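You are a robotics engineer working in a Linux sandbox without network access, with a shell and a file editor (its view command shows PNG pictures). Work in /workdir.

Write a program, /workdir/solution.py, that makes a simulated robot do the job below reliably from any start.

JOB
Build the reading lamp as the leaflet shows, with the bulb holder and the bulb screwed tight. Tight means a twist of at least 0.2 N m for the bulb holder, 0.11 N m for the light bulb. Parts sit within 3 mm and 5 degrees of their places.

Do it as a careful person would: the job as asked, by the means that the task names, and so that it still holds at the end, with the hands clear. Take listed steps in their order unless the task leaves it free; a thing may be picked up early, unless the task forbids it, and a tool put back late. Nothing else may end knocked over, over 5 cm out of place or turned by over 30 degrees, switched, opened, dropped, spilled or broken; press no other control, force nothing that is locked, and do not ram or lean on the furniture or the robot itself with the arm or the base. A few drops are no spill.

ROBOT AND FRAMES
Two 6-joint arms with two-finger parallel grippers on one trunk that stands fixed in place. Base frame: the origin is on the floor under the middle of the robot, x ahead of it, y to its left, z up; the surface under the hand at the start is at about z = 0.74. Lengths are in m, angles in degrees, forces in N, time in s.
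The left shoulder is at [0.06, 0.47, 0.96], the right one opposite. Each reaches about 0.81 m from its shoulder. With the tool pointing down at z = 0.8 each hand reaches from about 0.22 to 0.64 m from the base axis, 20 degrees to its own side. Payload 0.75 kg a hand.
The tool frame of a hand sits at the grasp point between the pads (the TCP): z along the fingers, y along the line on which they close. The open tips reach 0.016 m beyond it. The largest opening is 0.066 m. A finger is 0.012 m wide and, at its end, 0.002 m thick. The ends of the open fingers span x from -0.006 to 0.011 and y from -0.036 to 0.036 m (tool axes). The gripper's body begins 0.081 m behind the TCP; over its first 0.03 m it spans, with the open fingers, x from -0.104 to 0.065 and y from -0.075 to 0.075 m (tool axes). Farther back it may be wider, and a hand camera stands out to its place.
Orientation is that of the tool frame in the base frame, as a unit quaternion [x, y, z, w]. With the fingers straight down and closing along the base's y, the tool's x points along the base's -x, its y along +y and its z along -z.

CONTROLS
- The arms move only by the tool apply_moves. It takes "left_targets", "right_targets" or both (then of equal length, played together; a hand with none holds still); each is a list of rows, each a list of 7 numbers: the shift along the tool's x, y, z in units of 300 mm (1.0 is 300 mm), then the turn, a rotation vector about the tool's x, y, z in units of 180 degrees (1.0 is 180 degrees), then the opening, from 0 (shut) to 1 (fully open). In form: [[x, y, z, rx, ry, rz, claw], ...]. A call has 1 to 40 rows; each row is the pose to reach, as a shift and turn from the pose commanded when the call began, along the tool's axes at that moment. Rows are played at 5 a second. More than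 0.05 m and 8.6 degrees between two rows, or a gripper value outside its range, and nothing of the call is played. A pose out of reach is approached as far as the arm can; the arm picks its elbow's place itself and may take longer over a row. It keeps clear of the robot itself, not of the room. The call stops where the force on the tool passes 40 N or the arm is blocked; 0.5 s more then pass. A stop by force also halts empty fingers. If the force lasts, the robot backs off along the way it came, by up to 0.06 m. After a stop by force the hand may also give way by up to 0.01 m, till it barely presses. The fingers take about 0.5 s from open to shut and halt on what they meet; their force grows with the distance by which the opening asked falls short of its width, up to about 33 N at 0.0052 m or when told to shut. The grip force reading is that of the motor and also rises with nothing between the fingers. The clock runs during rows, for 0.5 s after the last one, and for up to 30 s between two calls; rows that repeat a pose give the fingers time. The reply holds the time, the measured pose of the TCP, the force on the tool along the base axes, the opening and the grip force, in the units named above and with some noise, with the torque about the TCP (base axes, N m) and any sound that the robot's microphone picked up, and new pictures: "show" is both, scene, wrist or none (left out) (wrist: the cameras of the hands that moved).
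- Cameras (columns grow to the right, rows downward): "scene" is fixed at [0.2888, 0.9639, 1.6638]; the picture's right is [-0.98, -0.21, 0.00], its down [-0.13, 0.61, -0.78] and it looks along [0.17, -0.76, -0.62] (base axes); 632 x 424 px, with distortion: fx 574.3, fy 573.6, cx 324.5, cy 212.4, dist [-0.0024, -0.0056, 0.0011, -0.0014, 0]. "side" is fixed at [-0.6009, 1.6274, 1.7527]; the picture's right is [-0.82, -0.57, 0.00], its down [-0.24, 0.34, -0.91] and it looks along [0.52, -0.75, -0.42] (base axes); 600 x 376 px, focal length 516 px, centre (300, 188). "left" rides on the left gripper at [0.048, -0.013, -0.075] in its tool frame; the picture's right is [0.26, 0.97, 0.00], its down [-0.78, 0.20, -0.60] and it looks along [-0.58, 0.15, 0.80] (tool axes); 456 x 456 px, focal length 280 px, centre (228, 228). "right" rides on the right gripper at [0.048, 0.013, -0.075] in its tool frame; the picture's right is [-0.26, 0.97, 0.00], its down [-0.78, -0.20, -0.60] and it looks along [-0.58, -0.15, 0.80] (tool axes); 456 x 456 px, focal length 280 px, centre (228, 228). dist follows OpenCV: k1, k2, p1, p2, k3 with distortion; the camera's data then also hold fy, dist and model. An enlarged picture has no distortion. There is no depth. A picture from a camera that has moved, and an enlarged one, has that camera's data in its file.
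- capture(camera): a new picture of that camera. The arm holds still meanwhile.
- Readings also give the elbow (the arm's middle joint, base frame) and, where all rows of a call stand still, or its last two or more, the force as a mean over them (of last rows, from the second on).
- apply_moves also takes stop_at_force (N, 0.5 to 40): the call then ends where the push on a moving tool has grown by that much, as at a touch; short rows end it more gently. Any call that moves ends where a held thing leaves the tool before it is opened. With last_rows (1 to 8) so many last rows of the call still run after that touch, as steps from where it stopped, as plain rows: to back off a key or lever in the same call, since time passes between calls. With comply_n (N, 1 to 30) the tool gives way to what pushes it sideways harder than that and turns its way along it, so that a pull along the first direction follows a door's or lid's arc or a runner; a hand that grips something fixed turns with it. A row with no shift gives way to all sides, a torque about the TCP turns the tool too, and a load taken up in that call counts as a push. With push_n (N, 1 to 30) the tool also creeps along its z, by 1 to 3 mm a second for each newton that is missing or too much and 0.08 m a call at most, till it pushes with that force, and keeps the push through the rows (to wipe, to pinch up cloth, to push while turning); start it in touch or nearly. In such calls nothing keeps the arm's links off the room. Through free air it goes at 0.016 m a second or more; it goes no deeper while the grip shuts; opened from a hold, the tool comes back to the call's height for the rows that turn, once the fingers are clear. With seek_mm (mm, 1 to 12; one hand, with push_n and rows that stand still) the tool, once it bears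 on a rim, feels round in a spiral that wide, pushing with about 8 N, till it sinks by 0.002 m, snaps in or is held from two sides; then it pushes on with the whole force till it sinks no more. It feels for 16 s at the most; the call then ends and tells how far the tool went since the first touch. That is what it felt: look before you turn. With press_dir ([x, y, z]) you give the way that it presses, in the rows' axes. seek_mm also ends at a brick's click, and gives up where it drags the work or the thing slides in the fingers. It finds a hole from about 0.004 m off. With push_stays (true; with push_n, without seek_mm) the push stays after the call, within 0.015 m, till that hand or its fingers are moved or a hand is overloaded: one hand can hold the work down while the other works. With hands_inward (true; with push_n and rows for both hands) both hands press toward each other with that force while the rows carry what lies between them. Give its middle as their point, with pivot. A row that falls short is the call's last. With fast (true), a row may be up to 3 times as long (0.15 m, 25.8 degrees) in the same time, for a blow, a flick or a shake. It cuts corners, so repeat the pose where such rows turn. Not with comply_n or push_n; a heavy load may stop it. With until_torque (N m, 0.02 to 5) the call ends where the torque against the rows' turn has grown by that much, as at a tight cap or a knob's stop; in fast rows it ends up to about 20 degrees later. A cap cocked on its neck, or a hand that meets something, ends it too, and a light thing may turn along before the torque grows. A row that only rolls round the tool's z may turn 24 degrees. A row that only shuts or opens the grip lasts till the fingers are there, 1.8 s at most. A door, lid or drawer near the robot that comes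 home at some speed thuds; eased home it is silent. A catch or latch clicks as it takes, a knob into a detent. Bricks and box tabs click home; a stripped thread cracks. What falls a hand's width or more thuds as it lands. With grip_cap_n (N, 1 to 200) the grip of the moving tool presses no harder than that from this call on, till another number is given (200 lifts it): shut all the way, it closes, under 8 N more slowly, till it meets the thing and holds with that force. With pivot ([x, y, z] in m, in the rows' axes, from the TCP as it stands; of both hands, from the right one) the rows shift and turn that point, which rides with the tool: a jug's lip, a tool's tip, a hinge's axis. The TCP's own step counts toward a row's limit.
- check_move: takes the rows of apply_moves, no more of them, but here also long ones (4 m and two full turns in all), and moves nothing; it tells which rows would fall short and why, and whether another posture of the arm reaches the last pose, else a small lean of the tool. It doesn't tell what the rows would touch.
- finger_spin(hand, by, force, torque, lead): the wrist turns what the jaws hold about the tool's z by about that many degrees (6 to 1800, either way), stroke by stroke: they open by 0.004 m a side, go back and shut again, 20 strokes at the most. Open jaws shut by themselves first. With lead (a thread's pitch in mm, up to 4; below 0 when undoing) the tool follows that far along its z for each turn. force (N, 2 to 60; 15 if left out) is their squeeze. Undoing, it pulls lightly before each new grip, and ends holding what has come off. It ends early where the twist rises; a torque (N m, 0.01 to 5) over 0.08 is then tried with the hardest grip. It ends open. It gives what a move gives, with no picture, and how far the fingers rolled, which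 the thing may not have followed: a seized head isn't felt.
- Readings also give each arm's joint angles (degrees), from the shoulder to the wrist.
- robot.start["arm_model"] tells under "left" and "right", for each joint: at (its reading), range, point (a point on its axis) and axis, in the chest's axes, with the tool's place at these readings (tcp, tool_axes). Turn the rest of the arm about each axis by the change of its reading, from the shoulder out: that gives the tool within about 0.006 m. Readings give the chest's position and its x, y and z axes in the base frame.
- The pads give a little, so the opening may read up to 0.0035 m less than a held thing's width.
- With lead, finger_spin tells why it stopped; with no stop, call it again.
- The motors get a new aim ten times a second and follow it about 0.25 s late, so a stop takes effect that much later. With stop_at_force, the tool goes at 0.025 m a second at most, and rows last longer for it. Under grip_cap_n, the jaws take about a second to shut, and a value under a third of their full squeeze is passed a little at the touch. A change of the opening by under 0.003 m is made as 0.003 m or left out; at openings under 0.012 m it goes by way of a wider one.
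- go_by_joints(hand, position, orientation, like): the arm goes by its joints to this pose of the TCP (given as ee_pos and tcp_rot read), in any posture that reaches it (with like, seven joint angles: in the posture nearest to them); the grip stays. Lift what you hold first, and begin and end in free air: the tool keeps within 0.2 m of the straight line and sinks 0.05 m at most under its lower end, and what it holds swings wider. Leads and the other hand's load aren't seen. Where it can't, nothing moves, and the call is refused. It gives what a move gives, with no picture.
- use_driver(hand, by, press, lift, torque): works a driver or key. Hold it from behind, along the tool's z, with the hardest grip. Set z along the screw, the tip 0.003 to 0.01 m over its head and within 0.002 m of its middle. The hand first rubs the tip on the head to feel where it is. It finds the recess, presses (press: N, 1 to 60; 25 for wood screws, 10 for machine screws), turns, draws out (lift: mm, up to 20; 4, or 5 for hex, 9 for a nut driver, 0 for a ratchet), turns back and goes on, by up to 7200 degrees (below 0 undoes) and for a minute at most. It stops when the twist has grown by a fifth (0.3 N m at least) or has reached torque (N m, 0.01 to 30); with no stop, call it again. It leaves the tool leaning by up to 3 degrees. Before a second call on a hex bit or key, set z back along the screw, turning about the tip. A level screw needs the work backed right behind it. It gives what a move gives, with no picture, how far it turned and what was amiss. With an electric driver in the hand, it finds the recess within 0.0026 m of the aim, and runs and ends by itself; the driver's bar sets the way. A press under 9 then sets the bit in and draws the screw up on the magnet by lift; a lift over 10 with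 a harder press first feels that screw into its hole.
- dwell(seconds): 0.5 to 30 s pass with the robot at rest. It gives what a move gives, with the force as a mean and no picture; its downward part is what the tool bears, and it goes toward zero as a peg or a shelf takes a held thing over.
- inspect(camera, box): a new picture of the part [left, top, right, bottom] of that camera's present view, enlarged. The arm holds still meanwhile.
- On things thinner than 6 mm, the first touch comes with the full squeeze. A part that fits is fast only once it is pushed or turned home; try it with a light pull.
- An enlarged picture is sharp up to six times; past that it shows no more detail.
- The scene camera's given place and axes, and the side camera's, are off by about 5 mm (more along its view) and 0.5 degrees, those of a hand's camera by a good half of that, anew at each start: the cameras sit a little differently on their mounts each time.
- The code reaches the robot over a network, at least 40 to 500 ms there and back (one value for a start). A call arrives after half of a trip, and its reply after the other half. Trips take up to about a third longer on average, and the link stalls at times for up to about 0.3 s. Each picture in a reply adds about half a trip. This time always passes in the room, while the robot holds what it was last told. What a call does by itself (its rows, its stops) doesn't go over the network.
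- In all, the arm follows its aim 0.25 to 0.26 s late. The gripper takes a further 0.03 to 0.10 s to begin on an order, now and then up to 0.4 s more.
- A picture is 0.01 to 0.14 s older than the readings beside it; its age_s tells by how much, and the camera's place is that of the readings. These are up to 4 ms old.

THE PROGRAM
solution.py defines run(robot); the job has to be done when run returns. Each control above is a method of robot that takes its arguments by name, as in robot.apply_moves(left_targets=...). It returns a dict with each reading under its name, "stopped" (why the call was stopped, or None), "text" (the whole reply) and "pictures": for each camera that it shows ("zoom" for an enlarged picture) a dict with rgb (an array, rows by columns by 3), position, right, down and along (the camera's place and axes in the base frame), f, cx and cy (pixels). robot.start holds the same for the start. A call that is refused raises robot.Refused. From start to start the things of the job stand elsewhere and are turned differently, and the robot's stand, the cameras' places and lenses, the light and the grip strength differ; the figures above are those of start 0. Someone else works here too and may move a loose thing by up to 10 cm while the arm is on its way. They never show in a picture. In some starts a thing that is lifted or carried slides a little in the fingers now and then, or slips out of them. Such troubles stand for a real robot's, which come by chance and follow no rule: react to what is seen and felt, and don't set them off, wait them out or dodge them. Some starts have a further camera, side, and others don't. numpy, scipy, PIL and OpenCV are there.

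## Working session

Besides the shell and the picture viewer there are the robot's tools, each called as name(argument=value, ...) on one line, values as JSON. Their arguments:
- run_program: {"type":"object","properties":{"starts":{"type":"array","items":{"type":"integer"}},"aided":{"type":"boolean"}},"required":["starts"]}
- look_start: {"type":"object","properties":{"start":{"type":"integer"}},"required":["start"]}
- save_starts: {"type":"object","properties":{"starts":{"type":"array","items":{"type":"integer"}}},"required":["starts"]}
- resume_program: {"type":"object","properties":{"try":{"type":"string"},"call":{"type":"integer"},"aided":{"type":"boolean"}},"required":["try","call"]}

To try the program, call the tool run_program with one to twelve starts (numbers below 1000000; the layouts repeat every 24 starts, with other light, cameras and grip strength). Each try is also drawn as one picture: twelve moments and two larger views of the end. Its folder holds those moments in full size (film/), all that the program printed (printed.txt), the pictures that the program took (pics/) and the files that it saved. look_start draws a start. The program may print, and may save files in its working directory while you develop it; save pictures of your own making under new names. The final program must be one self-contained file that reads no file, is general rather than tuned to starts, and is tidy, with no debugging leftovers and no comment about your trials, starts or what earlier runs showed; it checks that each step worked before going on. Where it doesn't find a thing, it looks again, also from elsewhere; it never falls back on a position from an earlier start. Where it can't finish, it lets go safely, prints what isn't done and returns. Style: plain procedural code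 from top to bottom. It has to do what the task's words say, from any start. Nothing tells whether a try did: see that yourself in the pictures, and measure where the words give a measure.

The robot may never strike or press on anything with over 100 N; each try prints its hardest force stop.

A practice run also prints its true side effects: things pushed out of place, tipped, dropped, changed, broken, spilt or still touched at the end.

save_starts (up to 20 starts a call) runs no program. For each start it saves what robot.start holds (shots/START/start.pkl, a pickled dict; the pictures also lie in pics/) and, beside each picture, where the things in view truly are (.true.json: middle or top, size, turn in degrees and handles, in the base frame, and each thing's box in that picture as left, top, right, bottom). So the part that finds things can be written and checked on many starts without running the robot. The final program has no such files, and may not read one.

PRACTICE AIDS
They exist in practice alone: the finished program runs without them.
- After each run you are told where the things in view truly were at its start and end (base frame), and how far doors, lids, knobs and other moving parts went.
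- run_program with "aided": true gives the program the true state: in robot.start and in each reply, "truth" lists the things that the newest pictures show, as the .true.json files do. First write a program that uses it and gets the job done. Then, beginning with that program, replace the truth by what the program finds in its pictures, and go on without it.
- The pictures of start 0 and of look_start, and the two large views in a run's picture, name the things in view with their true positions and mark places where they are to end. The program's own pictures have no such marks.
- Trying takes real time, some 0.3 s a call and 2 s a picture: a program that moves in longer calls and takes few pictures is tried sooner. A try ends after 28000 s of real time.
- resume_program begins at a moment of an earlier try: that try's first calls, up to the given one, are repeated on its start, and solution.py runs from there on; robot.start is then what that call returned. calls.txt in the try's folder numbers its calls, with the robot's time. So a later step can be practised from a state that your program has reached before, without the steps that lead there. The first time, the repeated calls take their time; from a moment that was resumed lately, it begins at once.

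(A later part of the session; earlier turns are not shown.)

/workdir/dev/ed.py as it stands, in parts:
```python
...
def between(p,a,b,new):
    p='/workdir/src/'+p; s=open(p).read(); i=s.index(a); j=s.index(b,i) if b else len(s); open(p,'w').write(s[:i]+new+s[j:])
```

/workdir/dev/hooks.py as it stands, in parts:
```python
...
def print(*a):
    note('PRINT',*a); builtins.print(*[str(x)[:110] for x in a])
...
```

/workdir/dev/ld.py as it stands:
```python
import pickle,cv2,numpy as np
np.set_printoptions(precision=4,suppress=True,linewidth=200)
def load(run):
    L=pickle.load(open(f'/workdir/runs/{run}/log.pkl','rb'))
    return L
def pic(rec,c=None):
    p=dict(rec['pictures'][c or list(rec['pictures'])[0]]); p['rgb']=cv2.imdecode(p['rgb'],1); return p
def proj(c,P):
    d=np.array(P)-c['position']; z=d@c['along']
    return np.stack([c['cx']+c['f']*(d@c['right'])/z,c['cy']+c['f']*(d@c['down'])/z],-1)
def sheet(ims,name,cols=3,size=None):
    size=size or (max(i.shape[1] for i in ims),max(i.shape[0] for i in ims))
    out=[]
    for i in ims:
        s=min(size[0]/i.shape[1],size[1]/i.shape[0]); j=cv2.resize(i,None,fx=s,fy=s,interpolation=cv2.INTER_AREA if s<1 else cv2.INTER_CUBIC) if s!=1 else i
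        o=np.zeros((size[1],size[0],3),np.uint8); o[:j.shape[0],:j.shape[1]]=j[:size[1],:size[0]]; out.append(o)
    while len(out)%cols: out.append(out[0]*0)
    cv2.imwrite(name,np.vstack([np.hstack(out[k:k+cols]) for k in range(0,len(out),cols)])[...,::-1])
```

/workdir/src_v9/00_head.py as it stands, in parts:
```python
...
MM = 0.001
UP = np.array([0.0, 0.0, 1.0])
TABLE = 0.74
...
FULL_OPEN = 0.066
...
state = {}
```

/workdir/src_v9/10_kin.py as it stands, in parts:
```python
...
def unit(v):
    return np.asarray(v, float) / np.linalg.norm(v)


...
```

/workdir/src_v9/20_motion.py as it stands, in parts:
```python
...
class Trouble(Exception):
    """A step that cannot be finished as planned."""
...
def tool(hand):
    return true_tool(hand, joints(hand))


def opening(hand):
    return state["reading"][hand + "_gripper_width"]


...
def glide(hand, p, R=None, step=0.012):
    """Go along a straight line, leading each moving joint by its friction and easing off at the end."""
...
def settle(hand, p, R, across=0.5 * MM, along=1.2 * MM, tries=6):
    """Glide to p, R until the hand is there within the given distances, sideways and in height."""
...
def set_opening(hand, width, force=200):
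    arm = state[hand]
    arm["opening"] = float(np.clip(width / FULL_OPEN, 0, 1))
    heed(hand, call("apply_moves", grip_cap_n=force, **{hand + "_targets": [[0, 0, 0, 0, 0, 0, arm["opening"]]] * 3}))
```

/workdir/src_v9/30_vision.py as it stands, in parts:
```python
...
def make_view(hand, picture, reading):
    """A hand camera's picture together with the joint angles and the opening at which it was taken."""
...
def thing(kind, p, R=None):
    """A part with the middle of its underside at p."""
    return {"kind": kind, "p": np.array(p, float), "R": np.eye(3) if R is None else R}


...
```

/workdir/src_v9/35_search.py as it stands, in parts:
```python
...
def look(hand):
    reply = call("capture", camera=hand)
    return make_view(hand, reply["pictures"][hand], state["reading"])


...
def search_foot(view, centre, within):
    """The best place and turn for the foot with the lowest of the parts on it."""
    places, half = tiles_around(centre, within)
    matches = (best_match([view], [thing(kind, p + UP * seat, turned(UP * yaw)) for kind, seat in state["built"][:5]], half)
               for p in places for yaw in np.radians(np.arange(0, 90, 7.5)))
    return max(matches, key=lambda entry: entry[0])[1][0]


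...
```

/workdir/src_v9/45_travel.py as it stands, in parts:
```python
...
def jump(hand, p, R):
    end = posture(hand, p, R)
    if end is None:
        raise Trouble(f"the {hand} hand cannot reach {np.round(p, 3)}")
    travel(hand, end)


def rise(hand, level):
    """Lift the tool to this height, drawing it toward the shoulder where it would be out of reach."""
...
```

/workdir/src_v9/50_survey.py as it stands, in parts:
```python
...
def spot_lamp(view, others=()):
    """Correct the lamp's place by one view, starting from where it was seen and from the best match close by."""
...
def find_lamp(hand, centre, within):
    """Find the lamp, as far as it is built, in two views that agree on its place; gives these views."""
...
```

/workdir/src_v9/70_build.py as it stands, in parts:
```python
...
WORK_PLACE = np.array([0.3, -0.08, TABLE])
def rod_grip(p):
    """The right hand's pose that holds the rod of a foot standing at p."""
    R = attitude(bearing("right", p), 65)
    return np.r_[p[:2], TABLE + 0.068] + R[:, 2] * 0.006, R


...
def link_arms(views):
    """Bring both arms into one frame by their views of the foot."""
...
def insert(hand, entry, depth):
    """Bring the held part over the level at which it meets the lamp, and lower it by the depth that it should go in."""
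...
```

View /workdir/runs/050_start156/film.png

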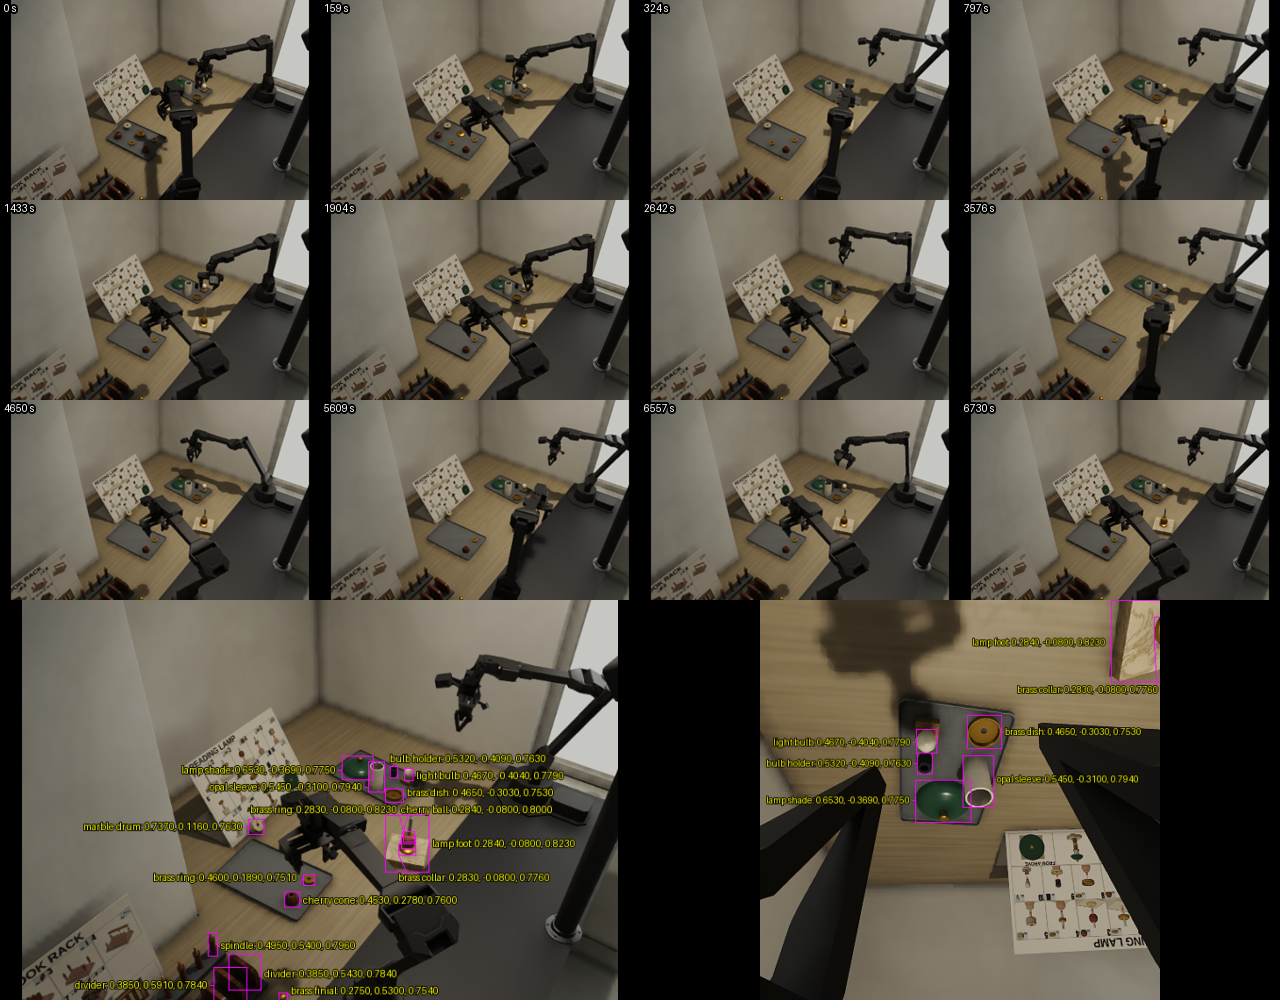

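```bash
cd /workdir; head -16 runs/050_start154/notes.txt | cut -c1-200; cd dev; cat > t63.py <<'P'
from vz import *
import sys
L=load(sys.argv[1]); state['solids']={}
a,b=int(sys.argv[2]),int(sys.argv[3])
for r in L:
    if a<=r['n']<=b:
        print(r['n'],r['tag'],r['t'],r['right_ee_pos'],r['right_joint angles'],r['right_wrist_force'],r['right_moment'],r['right_gripper_width'],r['stopped'], [l for l in r.get('text','').split('\n') if 'reach' in l][:1])
P
n=$(grep "fell short" ../runs/050_start154/notes.txt | head -1 | sed 's/ *#\([0-9]*\).*/\1/'); python3 t63.py 050_start154 $((n-8)) $((n+3)) | cut -c1-420; grep -n "stopped\]" -B8 -A12 ../runs/050_start157/notes.txt | tail -30 | cut -c1-220
```

```text
  #28 left [0.1871 0.4981] [-0.01  0.16 -0.51  2.83 -0.14  2.09] [ 0.0035 -0.0009 -0.0043  0.0005 -0.0017  0.0011 -0.0001 -0.0003 -0.0007] 6
  #28 left [0.1896 0.4998] [ 0.    0.18 -0.53  2.83 -0.12  2.07] [ 0.0035 -0.001  -0.0043  0.0004 -0.0017  0.0011 -0.0001 -0.0003 -0.0007] 6
  #54 right [0.1565 0.3952] [-0.01  0.12 -0.65  6.29 -1.62  3.79] [ 0.002   0.0007  0.0002  0.0021 -0.0039 -0.0009  0.     -0.0009  0.0004] 5
  #54 right [0.1475 0.3574] [-0.    0.09 -0.64  6.29 -1.62  3.73] [ 0.0019  0.0007  0.0002  0.0024 -0.0031 -0.0007 -0.0002 -0.0009  0.0006] 5
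  #59 lamp found [ 0.5527 -0.001   0.7371]
  #62 lamp found [ 0.5529 -0.0007  0.7368]
  #66 lamp [0.8402804732322693, 0.8406141400337219] [-0.0014  0.0002  0.0018]
  #70 PRINT Again, as the right arm fell short.
  #75 lamp found [ 0.3068 -0.0813  0.737 ]
  #78 lamp found [ 0.3071 -0.0809  0.7369]
  #83 lamp found [ 0.3045 -0.1021  0.7338]
  #86 lamp found [ 0.3052 -0.102   0.7337]
  #86 ===== collar
  #92 refit collar 0.8962 [0.5849 0.1852 0.7451] [ 0.0004 -0.0001 -0.0009] [ 0. -0.  1.]
  #94 refit collar 0.8014 [0.5848 0.1854 0.7455] [-0.0001  0.0003  0.0003] [-0. -0.  1.]
  #100 held collar 0.7714 [0.0005 0.0007 0.0002] tilt [ 0.2539 -0.8348] 0.0506
62 capture 157.2 [0.4379, -0.1122, 1.0059] [45.9, 16.8, 0.0, 81.3, -7.5, 58.7, -0.8] [-8.7, -8.5, -3.0] [0.2, -0.16, 0.02] 0.0661 None []
63 go_by_joints 160.0 [0.4838, -0.0591, 0.9721] [43.9, 19.9, 0.0, 102.5, -6.6, -6.2, -3.6] [1.2, 2.2, 4.0] [-0.24, 0.15, -0.02] 0.0661 None []
64 dwell 161.1 [0.4839, -0.0594, 0.9717] [43.9, 19.9, 0.0, 102.6, -6.2, -6.2, -3.9] [1.6, 1.2, 5.0] [-0.22, 0.16, -0.02] 0.0661 None []
65 apply_moves 166.7 [0.4927, -0.0456, 0.8302] [43.7, 39.7, 0.0, 100.6, -5.7, -22.8, -4.3] [4.8, 4.2, -1.4] [-0.2, 0.23, -0.04] 0.0661 None []
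66 capture 166.7 [0.4927, -0.0456, 0.8302] [43.7, 39.7, 0.0, 100.6, -5.7, -22.8, -4.3] [4.8, 4.2, -1.4] [-0.2, 0.23, -0.04] 0.0661 None []
67 apply_moves 170.6 [0.5456, 0.0031, 0.7957] [43.8, 54.0, 0.0, 77.9, -6.3, -14.5, -3.8] [-2.0, -2.1, -1.5] [0.21, -0.18, 0.06] 0.0661 None []
68 apply_moves 172.2 [0.5458, 0.0022, 0.7953] [43.8, 54.0, 0.0, 77.9, -5.8, -14.2, -4.2] [2.9, 1.5, -0.3] [-0.25, 0.18, -0.07] 0.0067 None []
69 apply_moves 180.8 [0.3004, -0.0743, 0.7904] [56.7, 33.5, 0.0, 132.4, -6.5, -47.3, -4.1] [5.8, 4.6, -7.2] [-0.25, 0.03, -0.11] 0.0076 None []
70 apply_moves 182.5 [0.2878, -0.0776, 0.791] [57.8, 33.0, 0.0, 134.4, -6.2, -48.9, -4.1] [8.2, 6.2, -8.7] [-0.2, 0.07, 0.05] 0.0074 None ["right hand out of reach, approached as far as the arm can: row 5 (row 5: the arm would meet the robot's body; short by 0.005 m and 0.0 degrees)"]
71 apply_moves 184.1 [0.2851, -0.0738, 0.7966] [58.3, 32.5, 0.0, 134.5, -6.4, -49.7, -3.9] [4.6, 4.4, -7.0] [-0.23, 0.12, 0.01] 0.0661 None []
72 apply_moves 188.1 [0.288, -0.078, 0.9645] [58.9, -0.1, 0.0, 134.4, -6.1, -18.7, -4.1] [-0.2, -2.7, 0.8] [-0.23, 0.1, 0.0] 0.0661 None []
73 go_by_joints 190.7 [0.2308, -0.1594, 1.0162] [66.5, -18.8, 0.0, 124.1, -13.5, 43.6, 128.6] [1.1, -0.7, -6.4] [0.2, -0.06, 0.08] 0.0661 None []
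66-  #229 found ring [0.4184 0.0795 0.746 ] [0.4344 0.1027 0.746 ] 0.7281
67-  #229 lost 0.7081 [0.4337 0.1033 0.7522] [-0.2636  0.1056  0.9588]
68-  #235 studied ring [(0.75, array([-0.  ,  0.01,  1.  ])), (0.75, array([-0.  ,  0.01,  1.  ])), (0.75, array([-0.,  0.,  1.])), (0.75, array([-0.01,  0.01,  1.  ]))] 0.7452
69-  #238 refit ring 0.8089 [0.4372 0.102  0.7412] [ 0.0007 -0.0004 -0.0006] [-0.0048  0.0052  1.    ]
70-  #240 refit ring 0.7561 [0.4377 0.102  0.7415] [0.0005 0.0001 0.0003] [-0.0048  0.0052  1.    ]
71-  #252 held ring 0.8974 [-0.0008 -0.0016 -0.0008] tilt [0.2418 0.6472] 0.0325
72-  #256 held ring 0.8276 [ 0.0003 -0.0002 -0.0006] tilt [0.135  1.1876] 0.0323
73-  #256 lamp [0.7530134916305542, 0.7530134916305542] [ 0.0006 -0.0008 -0.0018]
--
156-  #502 stroke [ 0.   -0.04  0.    0.   -0.01 -0.03  0.01  0.01  0.    0.03 -0.03 -0.01 -0.01 -0.01 -0.06 -0.02] 0.0 [-0.0033  0.0014  0.    ]
157-  #507 regrip 0.7534 [ 0.304  -0.0951  0.8976] [ 0.0001 -0.0002  0.0001] [-0.1895  0.3351]
158-  #529 stroke [-0.06 -0.07 -0.05 -0.02 -0.06 -0.01  0.   -0.01  0.02 -0.01  0.02  0.05  0.01  0.    0.    0.05  0.02] 0.0 [-0.002   0.002  -0.0002]
159-  #534 regrip 0.7424 [ 0.304  -0.0952  0.8968] [ 0.0001 -0.0002  0.0002] [-0.2683  0.105 ]
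160-  #556 stroke [-0.04  0.02  0.02  0.    0.03  0.   -0.05 -0.06 -0.01  0.   -0.04  0.   -0.02  0.04 -0.05 -0.01 -0.06] 0.0 [-0.0023  0.0021 -0.0008]
161-  #561 regrip 0.675 [ 0.3037 -0.0953  0.8957] [-0.0002 -0.0001  0.0006] [-0.1378  0.2474]
162-  #583 stroke [-0.02  0.02 -0.05  0.    0.01 -0.03 -0.05  0.01 -0.02 -0.1   0.05 -0.03  0.01 -0.01 -0.02  0.01  0.03] 0.0 [-0.0016  0.0021 -0.0006]
163-  #588 regrip 0.738 [ 0.3038 -0.0954  0.895 ] [ 0.0001 -0.0002  0.0007] [-0.1735  0.1899]
164:  #607 [stopped] apply_moves stopped in row 2 (right hand): the force on the tool passed its limit at 40 N (the readings are from after the stop); the commanded pose is now the measured one
165-  #607 PRINT Looking again, as the right arm stopped in row 2 (right hand): the force on the tool passed its limit at 40 N (the readings are from after the stop); the commanded pose is now the measured one.
166-  #607 MISHAP holder held 0.0242 [ 0.302  -0.0956  0.9292] t 1182.7
167-  #611 TRUE {'name': 'bulb holder', 'centre': [0.297, -0.095, 0.912], 'yaw': 48.0, 'tilt': 0, 'foot_top_z': [0.895, 0.929]}
168-  #614 lamp found [ 0.3042 -0.0964  0.7379]
169-  #617 lamp found [ 0.304  -0.0953  0.7373]
170-  #617 on lamp holder 0.7448 [-0.0003  0.0005  0.0007] [-0.2915  0.0421]
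171-  #621 regrip 0.7369 [ 0.3027 -0.0957  0.895 ] [-0.001   0.0001  0.0004] [ 0.4314 -0.0775]
172-  #628 stroke [0.07 0.45 0.4 ] 0.0005 [-0.0015 -0.0007 -0.    ]
173-  #629 screwed holder 0.4 0.04 0.1561
174-  #633 on lamp holder 0.653 [-0.0002  0.0001  0.0011] [-0.1166  0.5607]
175-  #633 ===== bulb
176-  #639 refit bulb 0.8767 [ 0.4784 -0.4541  0.7518] [-0.0003  0.0002  0.0018] [0. 0. 1.]
```

```bash
cd /workdir; cat > /tmp/e4.py <<'P'
import sys; sys.path.insert(0,'/workdir/dev')
from ed import *
between('70_build.py','def slide_foot():','def link_arms(views):','''def holds_rod():
    return 4 * MM < opening("right") < 12 * MM


def slide_foot():
    """Take the rod low down and draw the foot over the table toward the work place."""
    p, R = rod_grip(state["foot"]["p"])
    jump("right", p - R[:, 2] * 0.1 + UP * 0.12, R)
    glide("right", p - R[:, 2] * 0.08, R)
    spot_lamp(look("right"))
    start = state["foot"]["p"]
    settle("right", *rod_grip(start), 1.5 * MM, 3 * MM)
    set_opening("right", 0)
    if not holds_rod():
        raise Trouble("the fingers missed the rod")
    p, R = rod_grip(WORK_PLACE + unit(WORK_PLACE - start) * 8 * MM)
    glide("right", p, R, step=0.009)
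    glide("right", tool("right")[0] * (1 - UP) + p * UP)


def fetch_foot():
    """Bring the foot, which is too heavy to lift, to where both hands reach it from above; gives views of it there."""
    for _ in range(7):
        views = find_lamp("right", state["foot"]["p"] if state["foot"] else TABLE_MIDDLE, 0.15)
        if np.linalg.norm(state["foot"]["p"] - WORK_PLACE) < 0.025:
            return views
        try:
            slide_foot()
        except Trouble as trouble:
            print(f"Looking again, as {trouble}.")
        if holds_rod():
            state["foot"] = thing("rod", np.r_[tool("right")[0][:2], TABLE])
        set_opening("right", FULL_OPEN)
        rise("right", 0.96)
    raise Trouble("the foot could not be brought within reach")


''')
P
grep -n "WORK_PLACE =" src/70_build.py; grep -n "lamp found\|lamp not" runs/050_start15[1-4]/notes.txt | head -20;  cd dev; python3 - <<'P'
from vz import *
import time,copy
L=load('050_start154'); state['solids']={}
r=[x for x in L if x['n']==75][0]; state.update(copy.deepcopy(r['state'])); state['reading']=r
v=make_view('right',pic(r),r)
for w in (.025,.15):
    t=time.time(); f=search_foot(v,np.array([.29,-.077,.74]),w); print(w,f['p'],time.time()-t)
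P
```

```text
5:WORK_PLACE = np.array([0.3, -0.08, TABLE])
runs/050_start151/notes.txt:5:  #59 lamp found [ 0.569  -0.0979  0.7392]
runs/050_start151/notes.txt:6:  #62 lamp found [ 0.5678 -0.098   0.7408]
runs/050_start151/notes.txt:8:  #76 lamp found [ 0.2925 -0.0848  0.7386]
runs/050_start151/notes.txt:9:  #79 lamp found [ 0.2919 -0.0845  0.7394]
runs/050_start151/notes.txt:10:  #84 lamp found [ 0.324  -0.079   0.7407]
runs/050_start151/notes.txt:11:  #87 lamp found [ 0.3239 -0.0782  0.7409]
runs/050_start151/notes.txt:215:  #868 lamp found [ 0.299  -0.0919  0.741 ]
runs/050_start151/notes.txt:216:  #871 lamp found [ 0.2989 -0.0916  0.7398]
runs/050_start152/notes.txt:5:  #59 lamp found [ 0.5377 -0.0877  0.7382]
runs/050_start152/notes.txt:6:  #62 lamp found [ 0.5379 -0.087   0.7381]
runs/050_start152/notes.txt:8:  #76 lamp found [ 0.2953 -0.0887  0.7367]
runs/050_start152/notes.txt:9:  #79 lamp found [ 0.2947 -0.0886  0.7369]
runs/050_start152/notes.txt:10:  #84 lamp found [ 0.2957 -0.1029  0.7372]
runs/050_start152/notes.txt:11:  #87 lamp found [ 0.2958 -0.1025  0.7375]
runs/050_start152/notes.txt:212:  #853 lamp found [ 0.3036 -0.0983  0.7372]
runs/050_start152/notes.txt:213:  #856 lamp found [ 0.3035 -0.0984  0.7375]
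runs/050_start153/notes.txt:5:  #59 lamp found [ 0.5672 -0.0447  0.7407]
runs/050_start153/notes.txt:6:  #62 lamp found [ 0.5672 -0.0441  0.7406]
runs/050_start153/notes.txt:8:  #76 lamp found [ 0.314  -0.0953  0.7409]
runs/050_start153/notes.txt:9:  #79 lamp found [ 0.3043 -0.0922  0.7396]
0.025 [ 0.3061 -0.0824  0.74  ] 0.3830873966217041
0.15 [ 0.3061 -0.0824  0.74  ] 9.332658529281616
```

```bash
cd /workdir; cat >> /tmp/e4.py <<'P'
sub('70_build.py','WORK_PLACE = np.array([0.3, -0.08, TABLE])\n','TABLE_MIDDLE = np.array([0.52, -0.05, TABLE])  # where the search for the foot begins\nWORK_PLACE = np.array([0.3, -0.08, TABLE])\n')
P
python3 /tmp/e4.py; cd dev; python3 final.py; cd ..; python3 -m py_compile solution.py; grep -n "#" solution.py | grep -v "^[0-9]*:# ---" | cut -c1-190; grep -n -i "trial\|start [0-9]\|debug\|open(" solution.py
```

```text
unused top: set()
unused in screw_on {'_seat'}
lines 1735 longest 141
22:ERRORS = 15  # of an arm: joint offsets (6), the camera's shift and turn (6), the gripper's shift (3)
25:# The leaflet's order, and the height of each part's underside above the table (mm).
29:# Half sections (radius, height in mm) of the round parts, anticlockwise from the underside.
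44:    "slab": [(0, 0), (60, 0), (60, 30), (0, 30)],  # square, not round
47:# The tilt at which a part leans on a tray's rim, and those at which parts lie when they have fallen over (degrees).
51:# A finger in the tool's axes (x, y behind the pad's tip, z in mm): its corners, and the edges that its camera sees.
54:FINGER_EDGES = [(0, 4, 0.03, 0.5), (0, 1, 0.15, 0.85), (3, 7, 0.03, 0.3)]  # corners, and the stretch between them
56:# Materials, and their colours as ranges of log(red/green), log(green/blue) and log(green), less those of the table.
64:# The work area, and the pillar and the wall beside it, each by its least and greatest x and y.
163:# Half width of each joint's friction band (the shoulder's grows with its load), and the joints' stiffness (N m/rad).
883:    call("dwell", seconds=0.5)  # pictures lag the readings, so let the arm come to rest
913:# Where a hand looks from: swing and tilt of the tool, its roll (degrees) and the camera's distance.
1092:# The grip on each part: its height on the part, the tool's x and z there (mm), and the tool's tilts, best first.
1098:# Bare places on the table beside the foot's way, where a hand sets a part upright, and the push with which a hand bears down (N).
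1321:TABLE_MIDDLE = np.array([0.52, -0.05, TABLE])  # where the search for the foot begins
1379:# Sideways offsets to try, one after another, where a part does not go in.
1472:        state["foot"] = foot  # it has not moved, and the close views of the sleeve placed it more finely
1497:# For each screwed part: the level at which it meets the lamp, how far it slips in before the thread
1498:# takes, the thread's pitch (mm), and the twist that counts as tight (N m).
1500:TWIST = 0.26  # aimed for with both: the holder bears the bulb's twist too, and so is proved tight once more
1649:    state["loose"] = without(state["loose"], part)  # so that it is looked for on the lamp too
```

```bash
cd /workdir; rm -rf src_v9; cp -r src src_v9; cp solution.py final_v9.py
```

```text
(no output)
```

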